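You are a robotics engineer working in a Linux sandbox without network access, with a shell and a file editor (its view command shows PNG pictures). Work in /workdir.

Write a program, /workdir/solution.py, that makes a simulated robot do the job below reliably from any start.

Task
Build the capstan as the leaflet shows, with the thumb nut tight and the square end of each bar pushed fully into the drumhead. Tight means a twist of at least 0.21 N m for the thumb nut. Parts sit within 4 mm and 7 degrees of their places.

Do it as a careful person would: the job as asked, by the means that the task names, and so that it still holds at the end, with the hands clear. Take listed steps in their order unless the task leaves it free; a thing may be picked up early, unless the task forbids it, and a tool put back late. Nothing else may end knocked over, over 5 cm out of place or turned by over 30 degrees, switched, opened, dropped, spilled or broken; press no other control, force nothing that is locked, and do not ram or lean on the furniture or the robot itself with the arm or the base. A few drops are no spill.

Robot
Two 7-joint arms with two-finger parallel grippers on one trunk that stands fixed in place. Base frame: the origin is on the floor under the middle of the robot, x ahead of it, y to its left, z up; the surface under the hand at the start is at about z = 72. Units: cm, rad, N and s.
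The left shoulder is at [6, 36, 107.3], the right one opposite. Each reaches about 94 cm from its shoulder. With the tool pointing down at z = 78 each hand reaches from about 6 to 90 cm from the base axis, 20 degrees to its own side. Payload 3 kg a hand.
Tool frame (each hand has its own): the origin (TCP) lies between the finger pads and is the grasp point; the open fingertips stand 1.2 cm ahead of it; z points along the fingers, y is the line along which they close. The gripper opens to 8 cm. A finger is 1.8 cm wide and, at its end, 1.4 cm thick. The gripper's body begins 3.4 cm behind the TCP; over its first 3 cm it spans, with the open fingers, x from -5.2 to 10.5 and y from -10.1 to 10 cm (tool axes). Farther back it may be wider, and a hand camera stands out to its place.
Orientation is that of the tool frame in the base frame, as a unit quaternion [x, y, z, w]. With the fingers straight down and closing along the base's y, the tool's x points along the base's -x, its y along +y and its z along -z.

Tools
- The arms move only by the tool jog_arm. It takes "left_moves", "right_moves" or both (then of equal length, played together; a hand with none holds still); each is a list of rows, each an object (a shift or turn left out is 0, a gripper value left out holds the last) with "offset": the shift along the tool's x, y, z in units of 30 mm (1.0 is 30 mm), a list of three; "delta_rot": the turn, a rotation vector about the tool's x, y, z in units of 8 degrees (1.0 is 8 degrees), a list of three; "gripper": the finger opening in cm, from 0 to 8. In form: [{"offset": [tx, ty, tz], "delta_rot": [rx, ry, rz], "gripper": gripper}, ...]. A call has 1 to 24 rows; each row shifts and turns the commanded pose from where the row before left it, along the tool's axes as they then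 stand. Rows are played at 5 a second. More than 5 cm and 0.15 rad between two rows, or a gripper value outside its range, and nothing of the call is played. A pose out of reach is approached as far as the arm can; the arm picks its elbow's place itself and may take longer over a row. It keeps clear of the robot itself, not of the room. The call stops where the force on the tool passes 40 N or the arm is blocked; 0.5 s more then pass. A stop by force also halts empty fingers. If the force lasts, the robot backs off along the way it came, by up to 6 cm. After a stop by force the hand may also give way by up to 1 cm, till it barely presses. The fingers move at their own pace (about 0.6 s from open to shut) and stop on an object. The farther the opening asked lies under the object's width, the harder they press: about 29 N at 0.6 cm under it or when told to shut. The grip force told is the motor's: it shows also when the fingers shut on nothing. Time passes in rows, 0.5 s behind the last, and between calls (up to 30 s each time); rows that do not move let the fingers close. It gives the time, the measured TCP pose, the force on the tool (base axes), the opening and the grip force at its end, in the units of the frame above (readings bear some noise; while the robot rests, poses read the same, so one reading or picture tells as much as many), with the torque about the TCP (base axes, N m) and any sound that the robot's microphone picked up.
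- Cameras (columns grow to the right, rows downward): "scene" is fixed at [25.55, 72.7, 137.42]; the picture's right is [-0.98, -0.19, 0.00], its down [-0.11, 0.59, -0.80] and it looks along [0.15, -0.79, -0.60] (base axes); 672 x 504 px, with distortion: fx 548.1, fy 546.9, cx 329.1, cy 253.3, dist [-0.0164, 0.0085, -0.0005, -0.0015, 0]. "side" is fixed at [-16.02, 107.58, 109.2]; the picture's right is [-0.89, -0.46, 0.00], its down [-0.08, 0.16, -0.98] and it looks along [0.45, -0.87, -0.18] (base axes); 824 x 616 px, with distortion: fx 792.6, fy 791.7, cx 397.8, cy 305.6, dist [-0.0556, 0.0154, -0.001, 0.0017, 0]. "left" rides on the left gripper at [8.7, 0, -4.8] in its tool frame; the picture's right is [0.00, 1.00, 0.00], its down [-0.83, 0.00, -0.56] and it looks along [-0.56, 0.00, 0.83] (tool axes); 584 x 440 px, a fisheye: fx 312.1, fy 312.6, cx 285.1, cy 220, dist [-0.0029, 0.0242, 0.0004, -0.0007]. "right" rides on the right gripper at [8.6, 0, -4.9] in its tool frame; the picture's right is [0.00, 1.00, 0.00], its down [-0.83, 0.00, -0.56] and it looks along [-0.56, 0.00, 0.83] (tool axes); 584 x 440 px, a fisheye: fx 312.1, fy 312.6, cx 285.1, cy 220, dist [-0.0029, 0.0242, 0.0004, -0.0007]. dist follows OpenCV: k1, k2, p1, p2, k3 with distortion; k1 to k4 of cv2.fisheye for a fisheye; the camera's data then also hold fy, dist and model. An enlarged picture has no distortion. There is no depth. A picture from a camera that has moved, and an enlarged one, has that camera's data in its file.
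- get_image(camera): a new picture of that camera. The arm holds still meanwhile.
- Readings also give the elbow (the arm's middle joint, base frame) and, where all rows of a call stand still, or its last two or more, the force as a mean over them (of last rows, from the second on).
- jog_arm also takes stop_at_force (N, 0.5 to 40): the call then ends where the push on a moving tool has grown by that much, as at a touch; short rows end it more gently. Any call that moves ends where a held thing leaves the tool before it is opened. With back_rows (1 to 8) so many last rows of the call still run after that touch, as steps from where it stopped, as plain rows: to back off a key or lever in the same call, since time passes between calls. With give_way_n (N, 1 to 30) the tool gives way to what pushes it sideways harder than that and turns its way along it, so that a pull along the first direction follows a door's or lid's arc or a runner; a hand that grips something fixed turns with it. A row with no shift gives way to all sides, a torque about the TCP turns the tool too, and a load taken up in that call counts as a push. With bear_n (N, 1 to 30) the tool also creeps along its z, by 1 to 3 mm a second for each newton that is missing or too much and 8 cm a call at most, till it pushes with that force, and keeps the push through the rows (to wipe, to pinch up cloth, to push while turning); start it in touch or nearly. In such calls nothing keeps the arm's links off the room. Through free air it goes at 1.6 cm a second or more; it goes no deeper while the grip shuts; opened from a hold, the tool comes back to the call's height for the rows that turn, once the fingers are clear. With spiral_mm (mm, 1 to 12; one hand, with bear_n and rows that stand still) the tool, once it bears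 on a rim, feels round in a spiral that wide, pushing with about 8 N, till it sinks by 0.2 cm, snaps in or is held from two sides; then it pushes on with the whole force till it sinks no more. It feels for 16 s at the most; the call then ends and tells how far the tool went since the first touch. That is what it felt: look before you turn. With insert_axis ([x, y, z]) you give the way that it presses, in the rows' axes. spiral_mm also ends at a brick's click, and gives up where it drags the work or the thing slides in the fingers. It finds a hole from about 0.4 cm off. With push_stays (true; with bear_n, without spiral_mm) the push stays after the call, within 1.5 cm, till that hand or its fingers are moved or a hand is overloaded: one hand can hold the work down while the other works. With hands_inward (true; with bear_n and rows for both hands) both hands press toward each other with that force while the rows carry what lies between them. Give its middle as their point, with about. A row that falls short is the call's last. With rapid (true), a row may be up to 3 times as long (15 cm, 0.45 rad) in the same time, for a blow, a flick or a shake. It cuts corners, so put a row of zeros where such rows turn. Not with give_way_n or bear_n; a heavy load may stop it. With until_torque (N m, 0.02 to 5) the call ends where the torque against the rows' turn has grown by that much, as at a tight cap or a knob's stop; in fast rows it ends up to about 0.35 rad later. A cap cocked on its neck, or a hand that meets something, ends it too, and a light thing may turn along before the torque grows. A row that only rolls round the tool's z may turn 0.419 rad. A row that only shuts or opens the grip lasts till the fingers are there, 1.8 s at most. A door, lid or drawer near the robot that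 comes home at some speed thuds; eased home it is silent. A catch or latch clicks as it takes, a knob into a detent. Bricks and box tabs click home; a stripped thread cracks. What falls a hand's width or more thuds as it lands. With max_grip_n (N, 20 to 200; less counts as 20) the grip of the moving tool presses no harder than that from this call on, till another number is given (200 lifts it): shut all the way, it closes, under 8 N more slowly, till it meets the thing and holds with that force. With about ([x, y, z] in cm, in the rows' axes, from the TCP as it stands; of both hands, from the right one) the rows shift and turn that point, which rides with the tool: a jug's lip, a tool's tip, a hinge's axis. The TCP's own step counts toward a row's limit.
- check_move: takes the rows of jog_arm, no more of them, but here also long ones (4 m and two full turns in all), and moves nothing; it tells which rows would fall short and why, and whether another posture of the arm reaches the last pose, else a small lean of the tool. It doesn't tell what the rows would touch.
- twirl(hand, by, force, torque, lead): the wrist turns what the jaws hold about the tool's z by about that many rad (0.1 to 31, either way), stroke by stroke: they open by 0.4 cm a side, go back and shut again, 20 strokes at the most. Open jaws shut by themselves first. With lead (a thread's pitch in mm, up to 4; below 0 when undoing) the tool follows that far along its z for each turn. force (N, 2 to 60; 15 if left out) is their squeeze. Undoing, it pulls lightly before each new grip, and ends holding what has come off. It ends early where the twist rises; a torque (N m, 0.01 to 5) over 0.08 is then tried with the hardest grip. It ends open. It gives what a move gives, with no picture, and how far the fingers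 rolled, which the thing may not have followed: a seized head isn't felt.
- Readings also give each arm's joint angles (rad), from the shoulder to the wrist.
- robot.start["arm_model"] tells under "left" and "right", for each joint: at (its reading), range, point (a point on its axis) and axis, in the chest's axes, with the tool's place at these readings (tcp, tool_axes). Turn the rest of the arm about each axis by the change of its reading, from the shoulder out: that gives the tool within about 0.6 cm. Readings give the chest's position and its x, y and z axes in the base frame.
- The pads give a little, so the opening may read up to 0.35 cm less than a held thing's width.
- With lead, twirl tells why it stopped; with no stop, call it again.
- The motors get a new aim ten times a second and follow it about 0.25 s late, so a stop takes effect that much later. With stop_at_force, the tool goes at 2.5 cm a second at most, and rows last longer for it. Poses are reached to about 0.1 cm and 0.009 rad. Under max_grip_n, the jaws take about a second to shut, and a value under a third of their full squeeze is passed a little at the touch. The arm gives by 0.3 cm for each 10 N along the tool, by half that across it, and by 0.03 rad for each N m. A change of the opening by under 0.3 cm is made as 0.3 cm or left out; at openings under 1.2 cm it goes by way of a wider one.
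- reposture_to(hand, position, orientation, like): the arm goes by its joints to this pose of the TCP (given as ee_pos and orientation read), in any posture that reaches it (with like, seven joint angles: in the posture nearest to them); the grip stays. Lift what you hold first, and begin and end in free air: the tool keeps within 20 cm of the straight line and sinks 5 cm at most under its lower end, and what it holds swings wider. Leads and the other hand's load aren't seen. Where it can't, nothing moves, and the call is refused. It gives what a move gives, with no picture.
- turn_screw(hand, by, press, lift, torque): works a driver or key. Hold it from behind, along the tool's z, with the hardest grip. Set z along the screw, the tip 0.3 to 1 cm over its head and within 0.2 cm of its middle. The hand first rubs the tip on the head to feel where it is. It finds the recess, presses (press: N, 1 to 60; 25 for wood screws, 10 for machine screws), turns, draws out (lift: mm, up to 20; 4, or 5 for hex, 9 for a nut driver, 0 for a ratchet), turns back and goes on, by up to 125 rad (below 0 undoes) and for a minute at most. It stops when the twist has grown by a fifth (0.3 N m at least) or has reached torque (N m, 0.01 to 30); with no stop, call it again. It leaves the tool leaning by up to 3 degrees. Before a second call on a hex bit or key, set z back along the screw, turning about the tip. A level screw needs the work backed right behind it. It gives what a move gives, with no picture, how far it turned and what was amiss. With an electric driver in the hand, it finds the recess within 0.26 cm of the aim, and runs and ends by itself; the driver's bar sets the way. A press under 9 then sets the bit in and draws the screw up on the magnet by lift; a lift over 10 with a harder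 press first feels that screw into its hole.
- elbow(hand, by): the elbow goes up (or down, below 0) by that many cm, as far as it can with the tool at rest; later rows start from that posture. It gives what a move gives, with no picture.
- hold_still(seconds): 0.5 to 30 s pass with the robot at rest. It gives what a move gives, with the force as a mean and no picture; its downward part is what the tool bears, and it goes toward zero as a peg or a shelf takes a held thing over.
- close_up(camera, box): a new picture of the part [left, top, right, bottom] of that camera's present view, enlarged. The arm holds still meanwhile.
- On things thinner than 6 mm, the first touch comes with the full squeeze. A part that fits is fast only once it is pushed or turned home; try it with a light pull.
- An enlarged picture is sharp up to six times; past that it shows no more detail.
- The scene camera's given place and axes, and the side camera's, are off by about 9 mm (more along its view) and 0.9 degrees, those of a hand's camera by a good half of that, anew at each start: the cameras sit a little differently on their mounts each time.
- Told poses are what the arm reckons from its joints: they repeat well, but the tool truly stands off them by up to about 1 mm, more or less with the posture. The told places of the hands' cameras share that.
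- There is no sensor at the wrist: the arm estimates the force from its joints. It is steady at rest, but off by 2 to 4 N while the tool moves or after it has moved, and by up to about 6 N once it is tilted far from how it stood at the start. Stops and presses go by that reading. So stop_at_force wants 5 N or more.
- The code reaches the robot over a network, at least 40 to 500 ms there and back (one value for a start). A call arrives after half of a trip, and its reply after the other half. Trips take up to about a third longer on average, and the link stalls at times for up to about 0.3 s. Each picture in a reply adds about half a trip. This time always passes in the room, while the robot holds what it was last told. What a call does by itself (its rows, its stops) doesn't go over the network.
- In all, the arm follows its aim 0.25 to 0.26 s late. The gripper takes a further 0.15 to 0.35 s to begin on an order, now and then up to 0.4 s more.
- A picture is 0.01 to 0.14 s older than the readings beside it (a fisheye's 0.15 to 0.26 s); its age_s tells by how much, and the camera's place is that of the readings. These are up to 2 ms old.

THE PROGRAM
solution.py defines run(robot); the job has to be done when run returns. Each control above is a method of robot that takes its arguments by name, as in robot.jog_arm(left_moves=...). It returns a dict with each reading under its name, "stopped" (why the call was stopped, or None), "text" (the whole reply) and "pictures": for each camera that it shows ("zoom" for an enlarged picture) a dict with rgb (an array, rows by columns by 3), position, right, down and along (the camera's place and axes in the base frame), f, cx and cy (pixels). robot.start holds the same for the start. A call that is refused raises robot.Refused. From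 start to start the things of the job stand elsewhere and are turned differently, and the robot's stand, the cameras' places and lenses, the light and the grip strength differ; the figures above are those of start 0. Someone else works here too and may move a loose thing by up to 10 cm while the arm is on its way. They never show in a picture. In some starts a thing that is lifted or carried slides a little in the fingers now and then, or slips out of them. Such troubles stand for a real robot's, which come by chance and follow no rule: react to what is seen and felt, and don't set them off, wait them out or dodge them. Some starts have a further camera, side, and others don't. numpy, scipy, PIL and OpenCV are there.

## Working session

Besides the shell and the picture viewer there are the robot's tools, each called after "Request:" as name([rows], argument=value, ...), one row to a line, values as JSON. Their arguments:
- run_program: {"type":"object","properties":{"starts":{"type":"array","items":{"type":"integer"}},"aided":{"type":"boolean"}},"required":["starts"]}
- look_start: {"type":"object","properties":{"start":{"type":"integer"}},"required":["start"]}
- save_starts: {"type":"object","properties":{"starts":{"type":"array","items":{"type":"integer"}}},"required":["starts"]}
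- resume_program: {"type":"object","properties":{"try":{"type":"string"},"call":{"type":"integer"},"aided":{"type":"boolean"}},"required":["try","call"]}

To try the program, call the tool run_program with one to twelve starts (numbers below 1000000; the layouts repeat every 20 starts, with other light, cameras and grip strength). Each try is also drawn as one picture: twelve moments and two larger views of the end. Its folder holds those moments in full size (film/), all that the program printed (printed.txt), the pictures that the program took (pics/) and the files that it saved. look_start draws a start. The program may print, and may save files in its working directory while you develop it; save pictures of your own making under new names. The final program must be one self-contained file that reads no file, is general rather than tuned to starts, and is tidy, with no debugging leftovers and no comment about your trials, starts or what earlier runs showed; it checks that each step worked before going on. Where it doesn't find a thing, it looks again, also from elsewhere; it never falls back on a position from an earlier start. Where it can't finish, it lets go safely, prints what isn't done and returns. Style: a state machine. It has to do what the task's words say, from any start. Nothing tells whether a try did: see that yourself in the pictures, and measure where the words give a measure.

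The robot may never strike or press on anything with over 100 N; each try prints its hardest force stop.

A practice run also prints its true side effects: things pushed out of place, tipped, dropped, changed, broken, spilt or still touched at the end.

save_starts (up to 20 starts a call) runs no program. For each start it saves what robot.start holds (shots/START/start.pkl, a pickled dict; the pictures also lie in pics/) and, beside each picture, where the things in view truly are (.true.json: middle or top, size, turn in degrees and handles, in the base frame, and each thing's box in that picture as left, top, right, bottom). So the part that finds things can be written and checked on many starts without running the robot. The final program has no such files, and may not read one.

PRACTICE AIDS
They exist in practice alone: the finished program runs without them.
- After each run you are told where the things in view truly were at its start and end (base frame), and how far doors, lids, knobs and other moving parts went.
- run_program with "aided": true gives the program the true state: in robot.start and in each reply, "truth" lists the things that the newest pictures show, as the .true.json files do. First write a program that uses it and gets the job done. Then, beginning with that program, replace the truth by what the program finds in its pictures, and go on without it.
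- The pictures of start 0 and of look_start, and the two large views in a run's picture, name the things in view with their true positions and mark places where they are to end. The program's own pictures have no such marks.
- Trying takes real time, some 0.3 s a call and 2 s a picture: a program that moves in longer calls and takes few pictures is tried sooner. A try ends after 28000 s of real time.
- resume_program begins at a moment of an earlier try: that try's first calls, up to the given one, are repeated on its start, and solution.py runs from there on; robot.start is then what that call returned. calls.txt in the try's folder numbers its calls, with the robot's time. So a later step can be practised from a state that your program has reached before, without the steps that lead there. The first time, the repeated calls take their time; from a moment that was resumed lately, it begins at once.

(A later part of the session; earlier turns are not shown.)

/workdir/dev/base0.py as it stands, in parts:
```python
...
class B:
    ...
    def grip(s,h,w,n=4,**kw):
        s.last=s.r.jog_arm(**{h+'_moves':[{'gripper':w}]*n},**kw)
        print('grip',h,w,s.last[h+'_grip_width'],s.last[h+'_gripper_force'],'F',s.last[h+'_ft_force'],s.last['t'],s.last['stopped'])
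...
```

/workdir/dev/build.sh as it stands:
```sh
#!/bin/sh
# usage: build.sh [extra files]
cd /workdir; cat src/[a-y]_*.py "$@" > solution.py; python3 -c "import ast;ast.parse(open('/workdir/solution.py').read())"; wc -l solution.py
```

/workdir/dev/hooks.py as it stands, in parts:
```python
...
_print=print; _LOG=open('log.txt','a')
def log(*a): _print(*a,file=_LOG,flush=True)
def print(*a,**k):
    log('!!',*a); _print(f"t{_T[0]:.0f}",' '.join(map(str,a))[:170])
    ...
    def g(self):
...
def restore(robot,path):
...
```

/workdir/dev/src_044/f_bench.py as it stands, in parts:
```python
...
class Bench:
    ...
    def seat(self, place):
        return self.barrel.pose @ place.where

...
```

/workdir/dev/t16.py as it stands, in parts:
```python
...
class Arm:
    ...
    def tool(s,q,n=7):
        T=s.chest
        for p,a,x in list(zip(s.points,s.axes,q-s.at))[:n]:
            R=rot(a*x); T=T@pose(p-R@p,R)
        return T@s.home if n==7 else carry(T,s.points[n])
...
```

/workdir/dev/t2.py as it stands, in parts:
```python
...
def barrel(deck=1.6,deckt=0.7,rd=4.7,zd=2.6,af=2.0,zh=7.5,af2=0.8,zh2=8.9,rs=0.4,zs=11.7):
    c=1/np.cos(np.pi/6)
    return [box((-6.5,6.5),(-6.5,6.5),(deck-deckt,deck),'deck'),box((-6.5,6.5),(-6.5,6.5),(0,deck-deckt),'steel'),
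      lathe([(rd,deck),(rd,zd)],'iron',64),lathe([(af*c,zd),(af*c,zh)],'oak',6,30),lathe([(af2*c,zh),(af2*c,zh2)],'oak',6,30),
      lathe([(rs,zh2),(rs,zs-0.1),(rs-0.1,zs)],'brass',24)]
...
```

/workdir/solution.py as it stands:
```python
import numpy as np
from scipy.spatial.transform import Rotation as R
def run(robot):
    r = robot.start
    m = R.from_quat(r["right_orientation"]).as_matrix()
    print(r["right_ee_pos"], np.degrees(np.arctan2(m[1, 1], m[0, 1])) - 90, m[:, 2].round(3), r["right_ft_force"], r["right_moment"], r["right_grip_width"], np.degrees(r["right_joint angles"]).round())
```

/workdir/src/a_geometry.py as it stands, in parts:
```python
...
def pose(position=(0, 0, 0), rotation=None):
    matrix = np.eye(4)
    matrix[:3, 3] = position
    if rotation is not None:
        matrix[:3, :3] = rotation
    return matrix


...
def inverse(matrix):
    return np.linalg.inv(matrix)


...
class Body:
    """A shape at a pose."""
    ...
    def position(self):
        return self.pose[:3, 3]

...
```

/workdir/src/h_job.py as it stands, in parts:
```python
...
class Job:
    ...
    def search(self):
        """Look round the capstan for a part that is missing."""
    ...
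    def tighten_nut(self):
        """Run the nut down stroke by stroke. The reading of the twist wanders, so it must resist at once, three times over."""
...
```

```bash
cd /workdir; grep -v TEXT runs/050_start94/log.txt | sed -E 's/^ +//; s/r jog_a//; s/the torque grew by the amount asked//' | cut -c1-170 | head -64
```

```text
seat [64.07  0.1  83.82] nut [64.07  0.1  84.64]
STATE tighten_nut t 725.9 call 250 real 1 cpu 1 thumb nut right 
t731.0 #251  20 {'until_torque': 0.4} p[64.03 -0.04 86.  ] a[-74.7  -0.3  -0.1] F[ 1. -4. -2.] M[ 0.19 -0.11  0.04] w2.67 g25 j[49 40 -21 95 18 49 96] 
t732.5 #252  2  p[64.04  0.08 86.08] a[-74.8   0.    0.2] F[-1.  0. -1.] M[ 0.   -0.08 -0.01] w4.07 g0 j[49 40 -21 95 18 48 96] 
t737.2 #253  20  p[64.03  0.12 86.06] a[75.3 -0.1  0.1] F[ 1. -1.  0.] M[ 0.11  0.17 -0.04] w4.07 g0 j[26 38 7 95 -6 47 -40] 
t738.8 #254  2  p[64.02  0.13 86.07] a[75.2 -0.1  0.1] F[ 1. -1.  0.] M[ 0.14  0.16 -0.02] w2.67 g25 j[26 38 7 95 -6 47 -40] 
t743.4 #255  20 {'until_torque': 0.4} p[64.04 -0.04 86.01] a[-74.8  -0.   -0.2] F[-1. -4. -0.] M[ 0.17 -0.08 -0.14] w2.67 g25 j[50 40 -21 95 18 48 96] 
t745.0 #256  2  p[64.02  0.1  86.05] a[-74.8  -0.   -0.2] F[ 0. -1. -1.] M[ 0.18  0.   -0.17] w4.07 g0 j[50 40 -21 95 18 48 96] 
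t749.6 #257  20  p[64.04  0.11 86.1 ] a[75.  -0.1 -0.1] F[-0.  0. -0.] M[ 0.02  0.04 -0.02] w4.07 g0 j[26 38 7 95 -6 47 -40] 
t751.1 #258  2  p[64.02  0.13 86.09] a[75.  -0.1 -0.1] F[-1.  1. -1.] M[ 0.    0.04 -0.02] w2.67 g25 j[26 38 7 95 -6 47 -40] 
t755.8 #259  20 {'until_torque': 0.4} p[64.02 -0.   86.03] a[-75.1  -0.1  -0.2] F[-0. -2.  2.] M[-0.03  0.36 -0.07] w2.67 g24 j[50 40 -21 95 18 48 96] 
t757.3 #260  2  p[64.08  0.08 86.03] a[-74.7   0.2  -0. ] F[ 2. -0.  2.] M[-0.04  0.23 -0.13] w4.07 g0 j[50 40 -21 95 18 48 96] 
t762.0 #261  20  p[64.04  0.04 85.87] a[75.5  0.  -0.3] F[-0. -1.  2.] M[ 0.23  0.05 -0.13] w4.07 g0 j[26 38 7 96 -5 46 -41] 
t763.5 #262  2  p[64.02  0.05 85.88] a[75.5  0.  -0.3] F[-1. -1.  2.] M[ 0.23  0.05 -0.11] w2.67 g25 j[26 38 6 96 -5 46 -41] 
t768.4 #263  20 {'until_torque': 0.4} p[64.03  0.05 85.82] a[-75.    0.   -0.3] F[-2. -2.  2.] M[ 0.14  0.13 -0.05] w2.67 g25 j[50 41 -22 95 18 48 96] 
t770.1 #264  2  p[64.03  0.05 85.82] a[-75.1  -0.   -0.2] F[1. 0. 2.] M[ 0.12  0.14 -0.07] w4.07 g0 j[50 41 -22 95 18 48 96] 
t774.8 #265  20  p[64.07  0.08 85.86] a[75.   0.1 -0.1] F[-1.  0.  1.] M[ 0.01  0.11 -0.07] w4.07 g0 j[25 39 8 95 -6 47 -39] 
t776.3 #266  2  p[64.04  0.09 85.89] a[75.   0.1 -0.1] F[-2.  0.  1.] M[ 0.04  0.19 -0.05] w2.67 g25 j[25 39 8 95 -6 47 -39] 
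t781.0 #267  20 {'until_torque': 0.4} p[64.04  0.02 85.83] a[-75.2   0.    0. ] F[-3. -5.  1.] M[ 0.21 -0.08 -0.08] w2.67 g25 j[49 40 -20 95 18 48 97] 
t782.5 #268  2  p[64.09  0.06 85.86] a[-75.    0.2  -0. ] F[-1. -3. -0.] M[ 0.27 -0.01 -0.09] w4.07 g0 j[49 40 -20 95 17 48 97] 
t787.4 #269  20  p[64.04  0.12 85.85] a[75.2 -0.2 -0. ] F[1. 0. 1.] M[-0.01  0.14 -0.26] w4.07 g0 j[26 38 7 95 -6 46 -39] 
t788.8 #270  2  p[64.03  0.13 85.86] a[75.  -0.2 -0. ] F[1. 0. 1.] M[-0.01  0.14 -0.27] w2.67 g25 j[26 38 7 95 -6 46 -39] 
t795.9 #271  20 {'until_torque': 0.4} p[64.05  0.02 85.83] a[-75.   -0.1  -0.1] F[-1. -3.  2.] M[ 0.32  0.07 -0.04] w2.67 g25 j[50 40 -21 95 18 48 96] 
t797.5 #272  2  p[64.05  0.07 85.88] a[-75.   -0.   -0.2] F[ 1. -1.  1.] M[ 0.21  0.15 -0.06] w4.07 g0 j[50 40 -21 95 18 48 97] 
t802.2 #273  20  p[64.05  0.09 85.89] a[75.  -0.2 -0. ] F[-0.  0. -1.] M[ 0.04  0.18 -0.09] w4.07 g0 j[26 38 6 95 -6 46 -40] 
t804.0 #274  2  p[64.04  0.1  85.9 ] a[74.9 -0.2 -0. ] F[-1.  1. -1.] M[ 0.04  0.19 -0.07] w2.67 g25 j[26 38 6 95 -6 46 -40] 
t808.7 #275  20 {'until_torque': 0.4} p[64.04  0.06 85.85] a[-75.2  -0.1  -0.1] F[-4. -3.  2.] M[ 0.13 -0.07  0.  ] w2.67 g25 j[50 41 -21 95 18 48 96] 
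t810.3 #276  2  p[64.11  0.08 85.9 ] a[-74.9   0.    0. ] F[-2. -0.  2.] M[ 0.09 -0.1  -0.09] w4.07 g0 j[50 41 -21 95 18 48 96] 
t815.0 #277  20  p[64.02  0.1  85.69] a[75.2 -0.1 -0.1] F[ 1. -0.  0.] M[ 0.11  0.22 -0.14] w4.07 g0 j[27 39 6 95 -5 46 -40] 
t816.5 #278  2  p[64.02  0.11 85.7 ] a[75.  -0.1 -0.1] F[ 1. -0.  0.] M[ 0.12  0.22 -0.13] w2.67 g25 j[27 39 6 95 -5 46 -40] 
t821.1 #279  20 {'until_torque': 0.4} p[64.03  0.06 85.64] a[-75.   -0.1  -0.1] F[-2. -4.  1.] M[0.25 0.07 0.02] w2.67 g25 j[49 41 -20 95 17 48 97] 
t822.5 #280  2  p[64.03  0.11 85.69] a[-74.8   0.1  -0.1] F[ 0. -0.  0.] M[ 0.11  0.1  -0.06] w4.07 g0 j[49 41 -20 95 17 48 96] 
t827.2 #281  20  p[64.01  0.15 85.72] a[75.5  0.1 -0.1] F[ 1. -2.  0.] M[ 0.06  0.16 -0.1 ] w4.07 g0 j[25 39 7 95 -6 47 -40] 
t828.6 #282  2  p[64.03  0.15 85.73] a[75.5  0.1 -0.1] F[ 2. -2.  0.] M[ 0.04  0.21 -0.1 ] w2.67 g25 j[25 39 7 95 -6 47 -40] 
t833.4 #283  20 {'until_torque': 0.4} p[64.04 -0.   85.67] a[-75.    0.2  -0.1] F[-1. -3.  1.] M[0.21 0.04 0.02] w2.67 g25 j[50 40 -21 95 18 47 96] 
t834.9 #284  2  p[64.07  0.07 85.69] a[-75.    0.2  -0.1] F[ 1. -1.  1.] M[ 0.15  0.01 -0.06] w4.07 g0 j[50 41 -21 95 18 48 96] 
t839.7 #285  20  p[64.02  0.06 85.66] a[74.9  0.  -0.2] F[ 2. -0.  2.] M[ 0.11  0.19 -0.19] w4.07 g0 j[26 39 7 95 -6 46 -40] 
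t841.2 #286  2  p[64.02  0.07 85.67] a[74.8  0.  -0.2] F[ 1. -0.  2.] M[ 0.11  0.19 -0.19] w2.67 g25 j[26 39 7 95 -6 46 -40] 
t847.4 #287  20 {'until_torque': 0.4} p[64.03  0.08 85.63] a[-74.9   0.2  -0. ] F[1. 0. 1.] M[ 0.16  0.29 -0.14] w2.67 g25 j[50 41 -21 95 19 48 96] 
t849.7 #288  2  p[64.06  0.08 85.68] a[-74.9   0.2  -0. ] F[ 1. -1.  2.] M[ 0.17  0.25 -0.03] w4.07 g0 j[50 41 -21 95 19 48 96] 
t854.4 #289  20  p[64.02  0.11 85.72] a[75.2 -0.3  0.4] F[1. 0. 2.] M[-0.01  0.12 -0.05] w4.07 g0 j[26 39 7 95 -7 47 -39] 
t855.9 #290  2  p[64.02  0.11 85.7 ] a[75.  -0.4  0.3] F[1. 0. 1.] M[ 0.    0.09 -0.07] w2.67 g25 j[26 39 7 95 -7 47 -39] 
t860.6 #291  20 {'until_torque': 0.4} p[64.02  0.06 85.62] a[-74.9  -0.2   0.3] F[-2. -4. -0.] M[ 0.18 -0.04 -0.13] w2.67 g25 j[49 41 -20 95 18 48 96] 
t862.1 #292  2  p[64.03  0.09 85.63] a[-74.9  -0.2   0.3] F[ 0. -1. -0.] M[ 0.17 -0.01 -0.15] w4.07 g0 j[49 41 -20 95 18 48 96] 
t866.9 #293  20  p[64.07  0.14 85.43] a[75.  -0.3  0. ] F[1. 2. 1.] M[-0.17  0.16 -0.17] w4.07 g0 j[26 39 7 95 -6 46 -39] 
t868.3 #294  2  p[64.06  0.14 85.44] a[75.  -0.3  0. ] F[1. 2. 1.] M[-0.19  0.2  -0.19] w2.67 g25 j[26 39 7 95 -6 46 -39] 
t873.1 #295  20 {'until_torque': 0.4} p[64.04 -0.   85.41] a[-75.3   0.1  -0.1] F[ 1. -4.  0.] M[ 0.26  0.   -0.11] w2.67 g25 j[50 41 -21 95 18 48 96] 
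t874.5 #296  2  p[64.02  0.14 85.51] a[-74.8  -0.   -0.2] F[ 0. -2. -0.] M[ 0.21 -0.03 -0.11] w4.07 g0 j[50 41 -21 95 18 48 96] 
t879.2 #297  20  p[64.04  0.14 85.51] a[74.9  0.   0. ] F[ 2. -2.  0.] M[ 0.17  0.15 -0.11] w4.07 g0 j[26 39 7 95 -6 46 -40] 
t880.9 #298  2  p[64.04  0.14 85.53] a[74.9  0.   0. ] F[ 2. -2.  0.] M[ 0.19  0.14 -0.1 ] w2.67 g26 j[26 39 7 95 -6 46 -39] 
t885.6 #299  20 {'until_torque': 0.4} p[64.04 -0.01 85.46] a[-75.3   0.3   0.2] F[ 0. -4.  1.] M[-0.05 -0.01 -0.15] w2.67 g24 j[50 41 -21 95 19 47 96] 
t887.1 #300  2  p[64.05  0.14 85.46] a[-74.8   0.1   0.2] F[ 1. -1.  0.] M[-0.04  0.15 -0.09] w4.07 g0 j[50 41 -21 95 19 47 96] 
t891.8 #301  20  p[64.08  0.09 85.46] a[75.3  0.1  0.2] F[ 1. -0.  1.] M[ 0.12  0.11 -0.14] w4.07 g0 j[26 39 6 95 -6 47 -40] 
t893.3 #302  2  p[64.03  0.12 85.48] a[75.3  0.2  0.3] F[-1. -0.  1.] M[ 0.15  0.14 -0.19] w2.67 g25 j[27 39 6 95 -6 47 -40] 
t899.2 #303  20 {'until_torque': 0.4} p[64.03  0.04 85.43] a[-74.6   0.    0.2] F[ 2. -1.  1.] M[ 0.23  0.17 -0.12] w2.67 g26 j[50 41 -21 95 19 48 95] 
t901.2 #304  2  p[64.07  0.08 85.47] a[-75.    0.    0.2] F[ 1. -1.  0.] M[ 0.22  0.06 -0.05] w4.07 g0 j[50 41 -21 95 19 48 96] 
t906.0 #305  20  p[64.04  0.12 85.49] a[74.7 -0.4  0. ] F[ 1. -0.  3.] M[-0.03  0.17 -0.06] w4.07 g0 j[26 39 7 96 -7 46 -39] 
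t907.5 #306  2  p[64.02  0.12 85.49] a[74.6 -0.4  0. ] F[ 0. -1.  3.] M[ 0.    0.18 -0.07] w2.67 g25 j[26 39 7 96 -6 46 -39] 
t913.3 #307  20 {'until_torque': 0.4} p[64.01  0.07 85.47] a[-74.8   0.    0.2] F[ 2. -1.  1.] M[-0.05  0.4  -0.07] w2.73 g25 j[49 41 -20 95 18 48 96] 
t914.7 #308  2  p[64.01  0.07 85.47] a[-75.3   0.    0.2] F[ 1. -1.  1.] M[-0.02  0.26 -0.16] w4.13 g0 j[49 41 -20 95 18 48 96] 
t919.4 #309  20  p[64.08  0.1  85.31] a[74.8 -0.1 -0.1] F[ 0. -1. -0.] M[ 0.05  0.04 -0.06] w4.13 g0 j[26 39 7 95 -6 46 -39] 
t921.3 #310  2  p[64.03  0.11 85.3 ] a[74.7 -0.1 -0.1] F[-0. -1. -0.] M[-0.02 -0.15 -0.12] w2.73 g25 j[26 39 7 95 -6 46 -39] 
t928.0 #311  20 {'until_torque': 0.4} p[64.02  0.1  85.31] a[-56.2  -0.1   0.1] F[ 1. -0.  2.] M[-0.07  0.16 -0.05] w2.67 g25 j[47 40 -18 95 16 47 79] stopped in row 18 (
t929.3 #312  2  p[64.02  0.1  85.31] a[-56.2  -0.1   0.1] F[ 1. -0.  2.] M[-0.09  0.16 -0.06] w4.07 g0 j[47 40 -18 95 16 47 79] 
```

```bash
cd /workdir; python3 - <<'EOF'
import re,glob,numpy as np
for f in sorted(glob.glob('runs/04[24]_*/log.txt')):
    on=False; P=[]; F=[]; side=''
    for l in open(f):
        if l.startswith('STATE'): on=l.startswith('STATE tighten_nut'); continue
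        m=re.search(r'#\d+ (\w) jog_a.* p\[([^\]]*)\] a\[([^\]]*)\] F\[([^\]]*)\].* w([\d.]+) g(\d+)',l)
        if on and m:
            side=m[1]; P.append([float(x) for x in m[2].split()][:2]); F.append(np.hypot(*[float(x) for x in m[4].split()][:2]))
    if P:
        P=np.array(P); d=np.linalg.norm(P-np.median(P,0),axis=1)
        print(f[5:16],side,len(P),'max dev %.2f'%d.max(),'rms %.2f'%np.sqrt((d**2).mean()),'maxF %.0f'%max(F))
EOF
```

```text
042_start59 l 98 max dev 0.17 rms 0.06 maxF 6
042_start60 l 82 max dev 0.16 rms 0.05 maxF 6
042_start61 l 82 max dev 0.06 rms 0.02 maxF 4
042_start63 l 82 max dev 0.25 rms 0.11 maxF 6
042_start64 l 82 max dev 0.09 rms 0.04 maxF 6
042_start65 r 82 max dev 0.08 rms 0.04 maxF 3
042_start66 l 82 max dev 0.08 rms 0.04 maxF 4
042_start67 l 82 max dev 0.13 rms 0.04 maxF 7
042_start68 l 82 max dev 0.13 rms 0.05 maxF 4
042_start69 l 86 max dev 0.19 rms 0.07 maxF 7
042_start73 l 146 max dev 0.12 rms 0.05 maxF 6
044_start70 l 82 max dev 0.14 rms 0.05 maxF 4
044_start71 l 90 max dev 0.15 rms 0.06 maxF 5
044_start72 r 98 max dev 0.10 rms 0.04 maxF 5
044_start74 l 82 max dev 0.11 rms 0.05 maxF 6
044_start75 l 82 max dev 0.19 rms 0.08 maxF 8
044_start76 l 86 max dev 0.08 rms 0.04 maxF 4
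044_start77 l 82 max dev 0.08 rms 0.04 maxF 4
044_start78 l 118 max dev 0.08 rms 0.03 maxF 4
044_start79 l 102 max dev 0.07 rms 0.03 maxF 3
044_start80 l 82 max dev 0.15 rms 0.06 maxF 5
044_start81 l 82 max dev 0.13 rms 0.05 maxF 6
044_start82 l 130 max dev 0.18 rms 0.08 maxF 5
```

```bash
cd /workdir; cat > dev/res94.py <<'EOF'

OFF=(-0.22,0.1)
def run(robot):
    job=restore(robot,'/workdir/runs/044_start74/state_250.pkl')
    left,right=job.hands
    right.load,right.grip,left.load=left.load,left.grip,None
    job.hand=right
    for h in job.hands: h.aim=h.pose
    b=job.bench
    b.barrel.pose=pose(np.r_[(right.pose[:2,3]+OFF-b.barrel.position[:2]),0])@b.barrel.pose
    nut=b.seat(job.place); nut[2,3]=right.pose[2,3]-right.grip.tool[2,3]
    right.load=Body(NUT,inverse(right.pose)@nut)
    log('seat',b.seat(job.place)[:3,3],'nut',nut[:3,3])
    job.tighten_nut()
    _print('seat now',b.seat(job.place)[:3,3])
EOF
dev/build.sh dev/hooks.py dev/res94.py
cat > dev/strokes.py <<'EOF'
import re,sys,glob
f=sorted(glob.glob('/workdir/runs/%s_*/log.txt'%sys.argv[1]))[0]; row=[]
for l in open(f):
    m=re.search(r'#\d+ (\w) jog_a.* p\[([^\]]*)\] a\[([^\]]*)\] F\[([^\]]*)\].* w([\d.]+) g(\d+)',l)
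    if m:
        p=[float(x) for x in m[2].split()]; F=[float(x) for x in m[4].split()]
        if 'until_torque' in l and row: print(' | '.join(row)); row=[]
        row.append('%.2f %5.2f a%4.0f F%2.0f,%2.0f%s'%(p[0],p[1],float(m[3].split()[0]),F[0],F[1],' S' if 'stopped' in l else ''))
print(' | '.join(row))
EOF
```

```text
2274 solution.py
```

Request:
resume_program(try="046_start94", call=394)

```text
start 94: the program ran to its end; ended at 969 s after 86 calls; force stops 0; side effects: none; picture: runs/056_start94/film.png
truly, at the start (base frame, cm): capstan whelp middle [70.5, 18.5, 75.8], turned -90.0 degrees; capstan whelp middle [70.5, 24.0, 75.8], turned -90.0 degrees; capstan whelp middle [64.5, 18.5, 75.8], turned -90.0 degrees; capstan whelp middle [64.5, 24.0, 75.8], turned -90.0 degrees; capstan whelp middle [58.5, 18.5, 75.8], turned -90.0 degrees; capstan whelp middle [58.5, 24.0, 75.8], turned -90.0 degrees; drumhead middle [48.8, 4.7, 74.5], turned 67.0 degrees; capstan bar middle [71.5, -24.0, 74.1], turned -90.0 degrees; capstan bar middle [67.3, -24.0, 74.1], turned -90.0 degrees; capstan bar middle [63.1, -24.0, 74.1], turned -90.0 degrees; capstan bar middle [58.9, -24.0, 74.1], turned -90.0 degrees; capstan bar middle [54.7, -24.0, 74.1], turned -90.0 degrees; capstan bar middle [50.5, -24.0, 74.1], turned -90.0 degrees; thumb nut middle [55.6, 14.5, 73.8], turned -89.0 degrees; capstan barrel middle [64.0, 0.0, 78.7], turned -90.0 degrees; capstan board middle [61.0, 0.0, 72.9], turned -90.0 degrees
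truly, at the end (base frame, cm): capstan whelp middle [61.3, 1.6, 77.4], turned 150.0 degrees; capstan whelp middle [66.3, 1.7, 77.4], turned 30.0 degrees; capstan whelp middle [63.9, -2.7, 77.4], turned -88.0 degrees; capstan whelp middle [61.3, -1.3, 77.4], turned -149.0 degrees; capstan whelp middle [66.3, -1.2, 77.4], turned -29.0 degrees; capstan whelp middle [63.7, 3.1, 77.4], turned 91.0 degrees; drumhead middle [63.8, 0.1, 82.1], turned 91.0 degrees; capstan bar middle [71.6, -24.0, 74.1], turned -90.0 degrees; capstan bar middle [67.4, -24.0, 74.1], turned -90.0 degrees; capstan bar middle [63.2, -24.0, 74.1], turned -90.0 degrees; capstan bar middle [59.0, -24.0, 74.1], turned -90.0 degrees; capstan bar middle [54.8, -24.0, 74.1], turned -90.0 degrees; capstan bar middle [50.6, -24.0, 74.1], turned -90.0 degrees; thumb nut middle [63.8, 0.2, 84.7], turned -159.0 degrees; capstan barrel middle [63.8, 0.2, 78.7], turned -89.0 degrees; capstan board middle [61.0, 0.0, 72.9], turned -90.0 degrees
seat now [63.85  0.2  83.82]
```

```bash
cd /workdir; python3 dev/strokes.py 056
```

```text
63.68  0.01 a -75 F 6, 2 | 63.70  0.01 a -75 F 0,-1 | 63.70  0.19 a  75 F 2,-1 | 63.72  0.20 a  75 F 2,-1
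63.73 -0.00 a -75 F-4,-6 | 63.72 -0.00 a -75 F-0,-1 | 63.84  0.16 a  75 F-0,-1 | 63.73  0.21 a  75 F-3,-2
63.74  0.03 a -75 F-4,-5 | 63.74  0.03 a -75 F 2,-0 | 63.87  0.19 a  75 F 1,-1 | 63.75  0.26 a  75 F-1,-2
63.74  0.05 a -75 F-6,-6 | 63.74  0.05 a -75 F 0,-1 | 63.84  0.17 a  75 F 1, 0 | 63.72  0.21 a  75 F-1,-0
63.74  0.09 a -76 F-3,-2 | 63.84  0.18 a -75 F 0,-1 | 63.85  0.17 a  75 F-0, 0 | 63.75  0.20 a  75 F-3,-0
63.76  0.13 a -76 F-2,-3 | 63.85  0.24 a -75 F 1,-1 | 63.84  0.16 a  75 F 1, 2 | 63.75  0.19 a  75 F-1, 1
63.77  0.16 a -75 F-4,-2 | 63.77  0.16 a -75 F-1, 0 | 63.84  0.16 a  75 F 1, 2 | 63.78  0.19 a  75 F-1, 1
63.78  0.14 a -75 F-2,-4 | 63.83  0.23 a -75 F-1,-1 | 63.81  0.18 a  75 F 1, 0 | 63.77  0.19 a  75 F-1, 0
63.78  0.17 a -75 F-3,-4 | 63.82  0.20 a -75 F 0,-2 | 63.85  0.20 a  75 F 0,-0 | 63.79  0.22 a  75 F-2,-1
63.77  0.14 a -75 F-2,-3 | 63.85  0.22 a -75 F-0,-0 | 63.86  0.15 a  75 F 1, 1 | 63.77  0.17 a  75 F-1, 0
63.77  0.20 a -75 F 0,-0 | 63.77  0.20 a -75 F 1,-1 | 63.80  0.19 a  75 F 1, 2 | 63.79  0.20 a  75 F-0, 1
63.78  0.16 a -75 F 1,-0 | 63.82  0.19 a -75 F 0,-1 | 63.83  0.17 a  75 F 1,-0 | 63.78  0.19 a  75 F-1,-0
63.78  0.17 a -75 F 0,-2 | 63.80  0.18 a -75 F 1,-1 | 63.83  0.20 a  75 F-0, 0 | 63.79  0.21 a  75 F-1, 0
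63.79  0.15 a -75 F 1,-0 | 63.80  0.15 a -75 F 1, 0 | 63.81  0.15 a  75 F 1,-2 | 63.79  0.20 a  75 F 1,-2
63.79  0.16 a -75 F-2,-3 | 63.79  0.16 a -75 F 0,-1 | 63.83  0.21 a  75 F 1,-1 | 63.81  0.22 a  75 F-1,-1
63.81  0.16 a -75 F 2,-1 | 63.81  0.16 a -75 F 1,-1 | 63.84  0.21 a  74 F 0,-1 | 63.81  0.23 a  75 F-1,-1
63.81  0.20 a  67 F 1,-2 S | 63.81  0.20 a  67 F 0,-2 | 63.82  0.20 a  67 F 0,-2 | 63.82  0.21 a  67 F 0,-2
63.82  0.21 a  66 F 1,-1 S | 63.82  0.21 a  66 F 1,-1 | 63.82  0.21 a  66 F 1,-1 | 63.82  0.21 a  66 F 1,-1
63.82  0.21 a  65 F 1,-1 S | 63.82  0.21 a  65 F 1,-1 | 63.82  0.21 a  65 F 1,-1 | 63.82  0.21 a  65 F 1,-1
63.82  0.21 a  65 F 1,-1 S | 63.82  0.21 a  65 F 1,-1 | 63.83  0.21 a  65 F 1,-1 | 63.83  0.21 a  65 F 1,-1
63.83  0.22 a  64 F 1,-1 S | 63.83  0.22 a  64 F 1,-1 | 63.83  0.22 a  64 F 1,-1 | 63.83  0.22 a  64 F 1,-1 | 63.83  0.22 a  64 F 1,-1 | 63.80  0.20 a  64 F 0,-2
```

```bash
cd /workdir; sed -i 's/^OFF=.*/OFF=(0.0,0.3)/' dev/res94.py; dev/build.sh dev/hooks.py dev/res94.py
```

```text
2274 solution.py
```

Request:
resume_program(try="046_start94", call=394)

```text
start 94: the program ran to its end; ended at 970 s after 86 calls; force stops 0; side effects: none; picture: runs/057_start94/film.png
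truly, at the start (base frame, cm): capstan whelp middle [70.5, 18.5, 75.8], turned -90.0 degrees; capstan whelp middle [70.5, 24.0, 75.8], turned -90.0 degrees; capstan whelp middle [64.5, 18.5, 75.8], turned -90.0 degrees; capstan whelp middle [64.5, 24.0, 75.8], turned -90.0 degrees; capstan whelp middle [58.5, 18.5, 75.8], turned -90.0 degrees; capstan whelp middle [58.5, 24.0, 75.8], turned -90.0 degrees; drumhead middle [48.8, 4.7, 74.5], turned 67.0 degrees; capstan bar middle [71.5, -24.0, 74.1], turned -90.0 degrees; capstan bar middle [67.3, -24.0, 74.1], turned -90.0 degrees; capstan bar middle [63.1, -24.0, 74.1], turned -90.0 degrees; capstan bar middle [58.9, -24.0, 74.1], turned -90.0 degrees; capstan bar middle [54.7, -24.0, 74.1], turned -90.0 degrees; capstan bar middle [50.5, -24.0, 74.1], turned -90.0 degrees; thumb nut middle [55.6, 14.5, 73.8], turned -89.0 degrees; capstan barrel middle [64.0, 0.0, 78.7], turned -90.0 degrees; capstan board middle [61.0, 0.0, 72.9], turned -90.0 degrees
truly, at the end (base frame, cm): capstan whelp middle [61.9, 1.7, 77.4], turned 140.0 degrees; capstan whelp middle [66.9, 0.9, 77.4], turned 20.0 degrees; capstan whelp middle [63.6, -3.0, 77.4], turned -99.0 degrees; capstan whelp middle [61.4, -1.2, 77.4], turned -160.0 degrees; capstan whelp middle [66.3, -2.0, 77.4], turned -40.0 degrees; capstan whelp middle [64.6, 2.7, 77.4], turned 80.0 degrees; drumhead middle [64.1, -0.2, 82.1], turned 80.0 degrees; capstan bar middle [71.5, -23.9, 74.1], turned -90.0 degrees; capstan bar middle [67.3, -23.9, 74.1], turned -90.0 degrees; capstan bar middle [63.1, -23.9, 74.1], turned -90.0 degrees; capstan bar middle [58.9, -24.0, 74.1], turned -90.0 degrees; capstan bar middle [54.7, -24.0, 74.1], turned -90.0 degrees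; capstan bar middle [50.5, -24.0, 74.1], turned -90.0 degrees; thumb nut middle [64.1, -0.2, 84.7], turned -169.0 degrees; capstan barrel middle [64.1, -0.2, 78.7], turned -100.0 degrees; capstan board middle [61.0, 0.1, 72.9], turned -90.0 degrees
seat now [64.07  0.4  83.82]
```

```bash
cd /workdir; python3 dev/strokes.py 057
```

```text
63.93  0.03 a -75 F 0,-10 | 63.93 -0.06 a -75 F-0,-1 | 63.98  0.56 a  75 F 0,-2 | 64.07  0.56 a  75 F 3,-2
64.03 -0.00 a -75 F-3,-12 | 64.03 -0.17 a -75 F 1,-1 | 63.98  0.60 a  75 F 0,-1 | 63.97  0.62 a  75 F 0,-1
63.92  0.29 a -75 F-8,-7 | 63.91  0.28 a -76 F-1,-1 | 64.15  0.54 a  75 F-1,-0 | 63.88  0.64 a  75 F-7, 0
64.00  0.56 a -75 F-5, 1 | 64.00  0.56 a -75 F 1,-1 | 64.30  0.33 a  75 F-1,-1 | 64.03  0.49 a  75 F-7,-1
64.23  0.61 a -75 F-1, 4 | 64.27  0.33 a -75 F 0, 0 | 64.31  0.34 a  75 F 0,-0 | 64.25  0.40 a  75 F-3, 1
64.24  0.42 a -76 F 4, 1 | 64.25  0.43 a -76 F 2,-3 | 64.18  0.33 a  75 F 0,-1 | 64.28  0.31 a  75 F 2,-1
64.19  0.32 a -75 F 7,-1 | 64.23  0.32 a -75 F-1,-2 | 64.06  0.33 a  75 F 1,-1 | 64.22  0.26 a  75 F 4,-2
64.13  0.30 a -76 F 8,-3 | 64.16  0.30 a -75 F 2,-0 | 63.87  0.46 a  75 F-0,-0 | 64.12  0.31 a  75 F 7,-2
64.11  0.17 a -76 F 6,-5 | 64.11  0.17 a -76 F 1, 0 | 63.87  0.51 a  75 F 1,-1 | 64.06  0.35 a  75 F 6,-2
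64.05  0.11 a -75 F-1,-9 | 64.05  0.07 a -75 F-0,-1 | 64.05  0.67 a  75 F 1,-0 | 64.10  0.64 a  75 F 2,-0
63.95  0.18 a -75 F-2,-10 | 63.95  0.16 a -75 F 1,-1 | 64.03  0.68 a  75 F 2,-1 | 63.90  0.75 a  75 F-2,-1
63.95  0.38 a -75 F-8,-4 | 63.91  0.38 a -75 F 2,-1 | 64.16  0.39 a  75 F 1, 1 | 63.91  0.53 a  75 F-4, 2
63.96  0.68 a -75 F-4, 1 | 63.96  0.68 a -75 F 1,-1 | 64.29  0.26 a  75 F 2,-2 | 64.01  0.46 a  75 F-3, 0
64.10  0.60 a -75 F-1, 4 | 64.10  0.60 a -75 F 1,-0 | 64.28  0.29 a  75 F 0,-2 | 64.11  0.36 a  75 F-2,-2
64.19  0.39 a -75 F 5, 2 | 64.09  0.22 a -75 F 1,-1 | 64.08  0.29 a  75 F 0,-1 | 64.28  0.18 a  75 F 4,-2
64.04  0.50 a -67 F-1,-1 S | 64.04  0.49 a -67 F-2,-2 | 64.06  0.39 a  83 F 0,-2 | 64.21  0.30 a  83 F 5,-2
64.22  0.34 a  82 F-0,-2 S | 64.22  0.34 a  82 F-1,-2 | 64.11  0.42 a  82 F-0,-2 | 64.19  0.38 a  82 F 2,-3
64.19  0.38 a  82 F 1,-2 S | 64.19  0.38 a  82 F 0,-2 | 64.05  0.33 a  82 F 1,-2 | 64.19  0.29 a  82 F 4,-2
64.19  0.32 a  82 F 1,-0 S | 64.19  0.32 a  82 F 1,-1 | 64.09  0.38 a  82 F 1,-1 | 64.15  0.34 a  82 F 3,-2
64.15  0.33 a  82 F 1,-1 S | 64.14  0.33 a  82 F 0,-1 | 64.08  0.42 a  82 F 0,-1 | 64.17  0.39 a  82 F 3,-1
64.20  0.41 a  79 F 0,-1 S | 64.20  0.41 a  79 F 1,-1 | 64.08  0.38 a  79 F 2,-1 | 64.21  0.33 a  79 F 4,-1 | 64.11  0.39 a  79 F 1,-1 | 64.09  0.41 a  79 F 0,-0
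```

```bash
cd /workdir; cat dev/case.py dev/sub.py; sed -n 1,30p dev/dv.py; sed -n '/^def fit/,$p' src/b_fit.py; grep -n "set_fingers\|track_barrel" src/*.py
```

```text
exec(open('/workdir/dev/dv.py').read())
import re,time
class R: start=pickle.load(open('/workdir/shots/0/start.pkl','rb'))
def clean(P): return pose(P[:3,3],Rotation.from_matrix(P[:3,:3]).as_matrix())
def job_of(run,call):
    st=pickle.load(open(f'/workdir/runs/{run}/state_{call}.pkl','rb')); job=Job(R)
    mk=lambda x: x and Body(globals()[x[0]],clean(x[1]))
    b=job.bench=Bench(Body(BARREL,clean(st['barrel'])),Body([Solid(st['mat'],'mat')],np.eye(4)))
    for p in b.places:
        for n,w,f,t in st['places']:
            if n==p.name: p.where,p.filled,p.tight=clean(w),f,t
        if p.name==st['place']: job.place=p
    for h,x in zip(job.hands,st['hands']): h.mount,h.aim=clean(x[0]),clean(x[1])
    b.clutter=st.get('clutter',b.clutter); b.stands=[mk(x) for x in st['stands']]
    b.loose={k:[mk(x) for x in st['loose'].get(k.name,[])] for k in (DRUMHEADS,WHELPS,BARS,NUTS)}
    return job
def case(run,text,which=0):
    L=open(f'/workdir/runs/{run}/log.txt').read().split('\n'); i=[i for i,l in enumerate(L) if l.startswith('!!') and text in l][which]
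    l=[x for x in L[:i] if 'locate fit#' in x][-1]; name,vs,_,p1,_=fits(run)[int(re.search(r'fit#(\d+)',l)[1])]
    call=int([x for x in L[:i] if x.startswith('STATE choose')][-1].split()[5]); job=job_of(run,call)
    w=[x for x in L[:i] if x.startswith('STATE grasp')][-1]; job.place=next(p for p in job.bench.places if p.name in w)
    part=Body(globals()[name],clean(p1)); k=job.place.kind
    job.bench.loose[k]=[x for x in job.bench.loose[k] if np.linalg.norm(x.middle-part.middle)>3]+[part]; job.part=part
    return job
def top(bodies,centre,extra=(),half=22,k=11):
    im=np.full((2*half*k,2*half*k,3),255,np.uint8)
    px=lambda P: np.int32(np.c_[half-(P[:,1]-centre[1]),half-(P[:,0]-centre[0])]*k)
    S=[(carry(b.pose,s.points),s.material) for b in bodies for s in b.shape]
    for P,m in sorted(S,key=lambda x:x[0][:,2].max()):
        h=cv2.convexHull(px(P)); cv2.fillConvexPoly(im,h,[min(255,2*c) for c in COLOURS[m][::-1]]); cv2.polylines(im,[h],True,(0,0,0))
    for b,col in extra:
        for s in b.shape: cv2.polylines(im,[cv2.convexHull(px(carry(b.pose,s.points)))],True,col)
    return im
ang=lambda tool: (round(yaw_of(tool)),round(angle_between(tool[:3,2],-Z)))
def sub(f,a,b,n=1):
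    f='/workdir/'+f; s=open(f).read(); assert s.count(a)>=1,(f,a); assert n!=1 or s.count(a)==1,(f,a,s.count(a)); open(f,'w').write(s.replace(a,b))
import sys,glob,pickle,json,os
import numpy as np,cv2
np.set_printoptions(precision=3,suppress=True,linewidth=200)
for f in sorted(glob.glob('/workdir/src/[a-y]_*.py')): exec(compile(open(f).read(),f,'exec'))
def load(path,err=np.eye(4)):
    d=pickle.load(open(path,'rb')); v=View(list(d['pictures'].values())[0]); v.pose=v.pose@err; v.reply=d; return v
def loadpic(png,err=np.eye(4)):
    c=json.load(open(png[:-4]+'.json')); c['rgb']=cv2.imread(png)[:,:,::-1]; v=View(c); v.pose=v.pose@err; return v
def bright(v,g=0.65,k=1):
    im=(255*(v.rgb[:,:,::-1]/255.)**g).astype(np.uint8).copy()
    return cv2.resize(im,None,fx=k,fy=k,interpolation=cv2.INTER_CUBIC) if k!=1 else im
def dots(im,px,col,k=1,r=0):
    for u in np.atleast_2d(px):
        if np.all(np.abs(u)<1e4): cv2.circle(im,(int(((u[0]+.5)*k-.5)*8),int(((u[1]+.5)*k-.5)*8)),max(4,r*8),col,-1,cv2.LINE_AA,3)
def overlay(v,bodies,k=1,im=None,col=(0,255,0),sp=6):
    if im is None: im=bright(v,k=k)
    for b in bodies:
        e=carry(inverse(b.pose),v.eye)
        for s in b.shape:
            p,t=s.outline(e,b.pose[2,:3],sp/v.focal[0])
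            if not len(p): continue
            P=carry(b.pose,p); d=np.linalg.norm(P-v.eye,axis=1)
            ok=cast(bodies,v.eye,unit(P-v.eye))[0]>d-0.1
            dots(im,v.project(P[ok]),col,k)
    return im
def tile(ims,cols,path=None,H=None):
    if H: ims=[cv2.resize(i,(int(i.shape[1]*H/i.shape[0]),H),interpolation=cv2.INTER_AREA) for i in ims]
    h=max(i.shape[0] for i in ims); ims=[np.pad(i,((0,h-i.shape[0]),(0,0),(0,0))) for i in ims]
    rows=[np.hstack(ims[i:i+cols]) for i in range(0,len(ims),cols)]
    W=max(r.shape[1] for r in rows)
def fit(views, body, others, spread, reach, pivot=None):
    """Move the body onto its edges; spread is in cm and degrees, in the axes of pivot."""
    start = body.pose
    pivot = start if pivot is None else pivot
    spread = np.asarray(spread, float) * np.repeat([1, np.pi / 180], 3)
    free = spread > 0
    views = [copy(view) for view in views]
    places = [view.pose for view in views]

    def arrange(values):
        step = np.zeros(6)
        step[free] = values[:free.sum()]
        body.pose = pivot @ twist(step) @ inverse(pivot) @ start
        for view, place, play in zip(views, places, values[free.sum():].reshape(-1, 2)):
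            view.pose = place @ shift(*play)

    plays = np.full(2 * len(views) if len(views) > 1 else 0, ARM_PLAY)
    return adjust([(view, body) for view in views], others, arrange, np.r_[spread[free], plays], reach)


def refit(views, body, others, spread, jumps, pivot=None):
    """Like fit, for a body that may also have made one of the jumps, given in the axes of pivot."""
    start = body.pose
    pivot = start if pivot is None else pivot
    results = []
    for jump in (np.eye(4), *jumps):
        body.pose = pivot @ jump @ inverse(pivot) @ start
        share = fit(views, body, others, spread, 0.4, pivot)
        results.append((share - (0.04 if results else 0.0), share, body.pose))
    _, share, body.pose = max(results, key=lambda result: result[0])
    return share


def agreement(views, body, others):
    """The share of the body's edges that the pictures show just where they should be."""
    found = []
    for view in views:
        points, normals, steps = expected_edges(view, body, others)
        if len(points):
            offset, good = find_edges(view, view.project(carry(body.pose, points)), normals, steps, 4.0)
            found.append(good & (np.abs(offset) < 2.5))
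    return np.concatenate(found).mean() if found else 0.0
src/e_hand.py:237:    def set_fingers(self, opening):
src/f_bench.py:179:    def track_barrel(self, views, others, reach):
src/h_job.py:125:        if not bench.track_barrel([view], [view.fingers, *([hand.held] if hand.load else [])], 0.5):
src/h_job.py:297:        hand.set_fingers(0)
src/h_job.py:354:        hand.set_fingers(hand.opening + spare)
src/h_job.py:450:        hand.set_fingers(hand.grip.opening)
src/h_job.py:453:        hand.set_fingers(0)
src/h_job.py:493:        if not bench.track_barrel([view], [view.fingers], 0.5) or not place.is_met_by(bench.occupant(place, [view]), bench):
src/h_job.py:509:        if not bench.track_barrel(self.views, [], 0.5):
src/h_job.py:535:            hand.set_fingers(hand.opening + 1)
```

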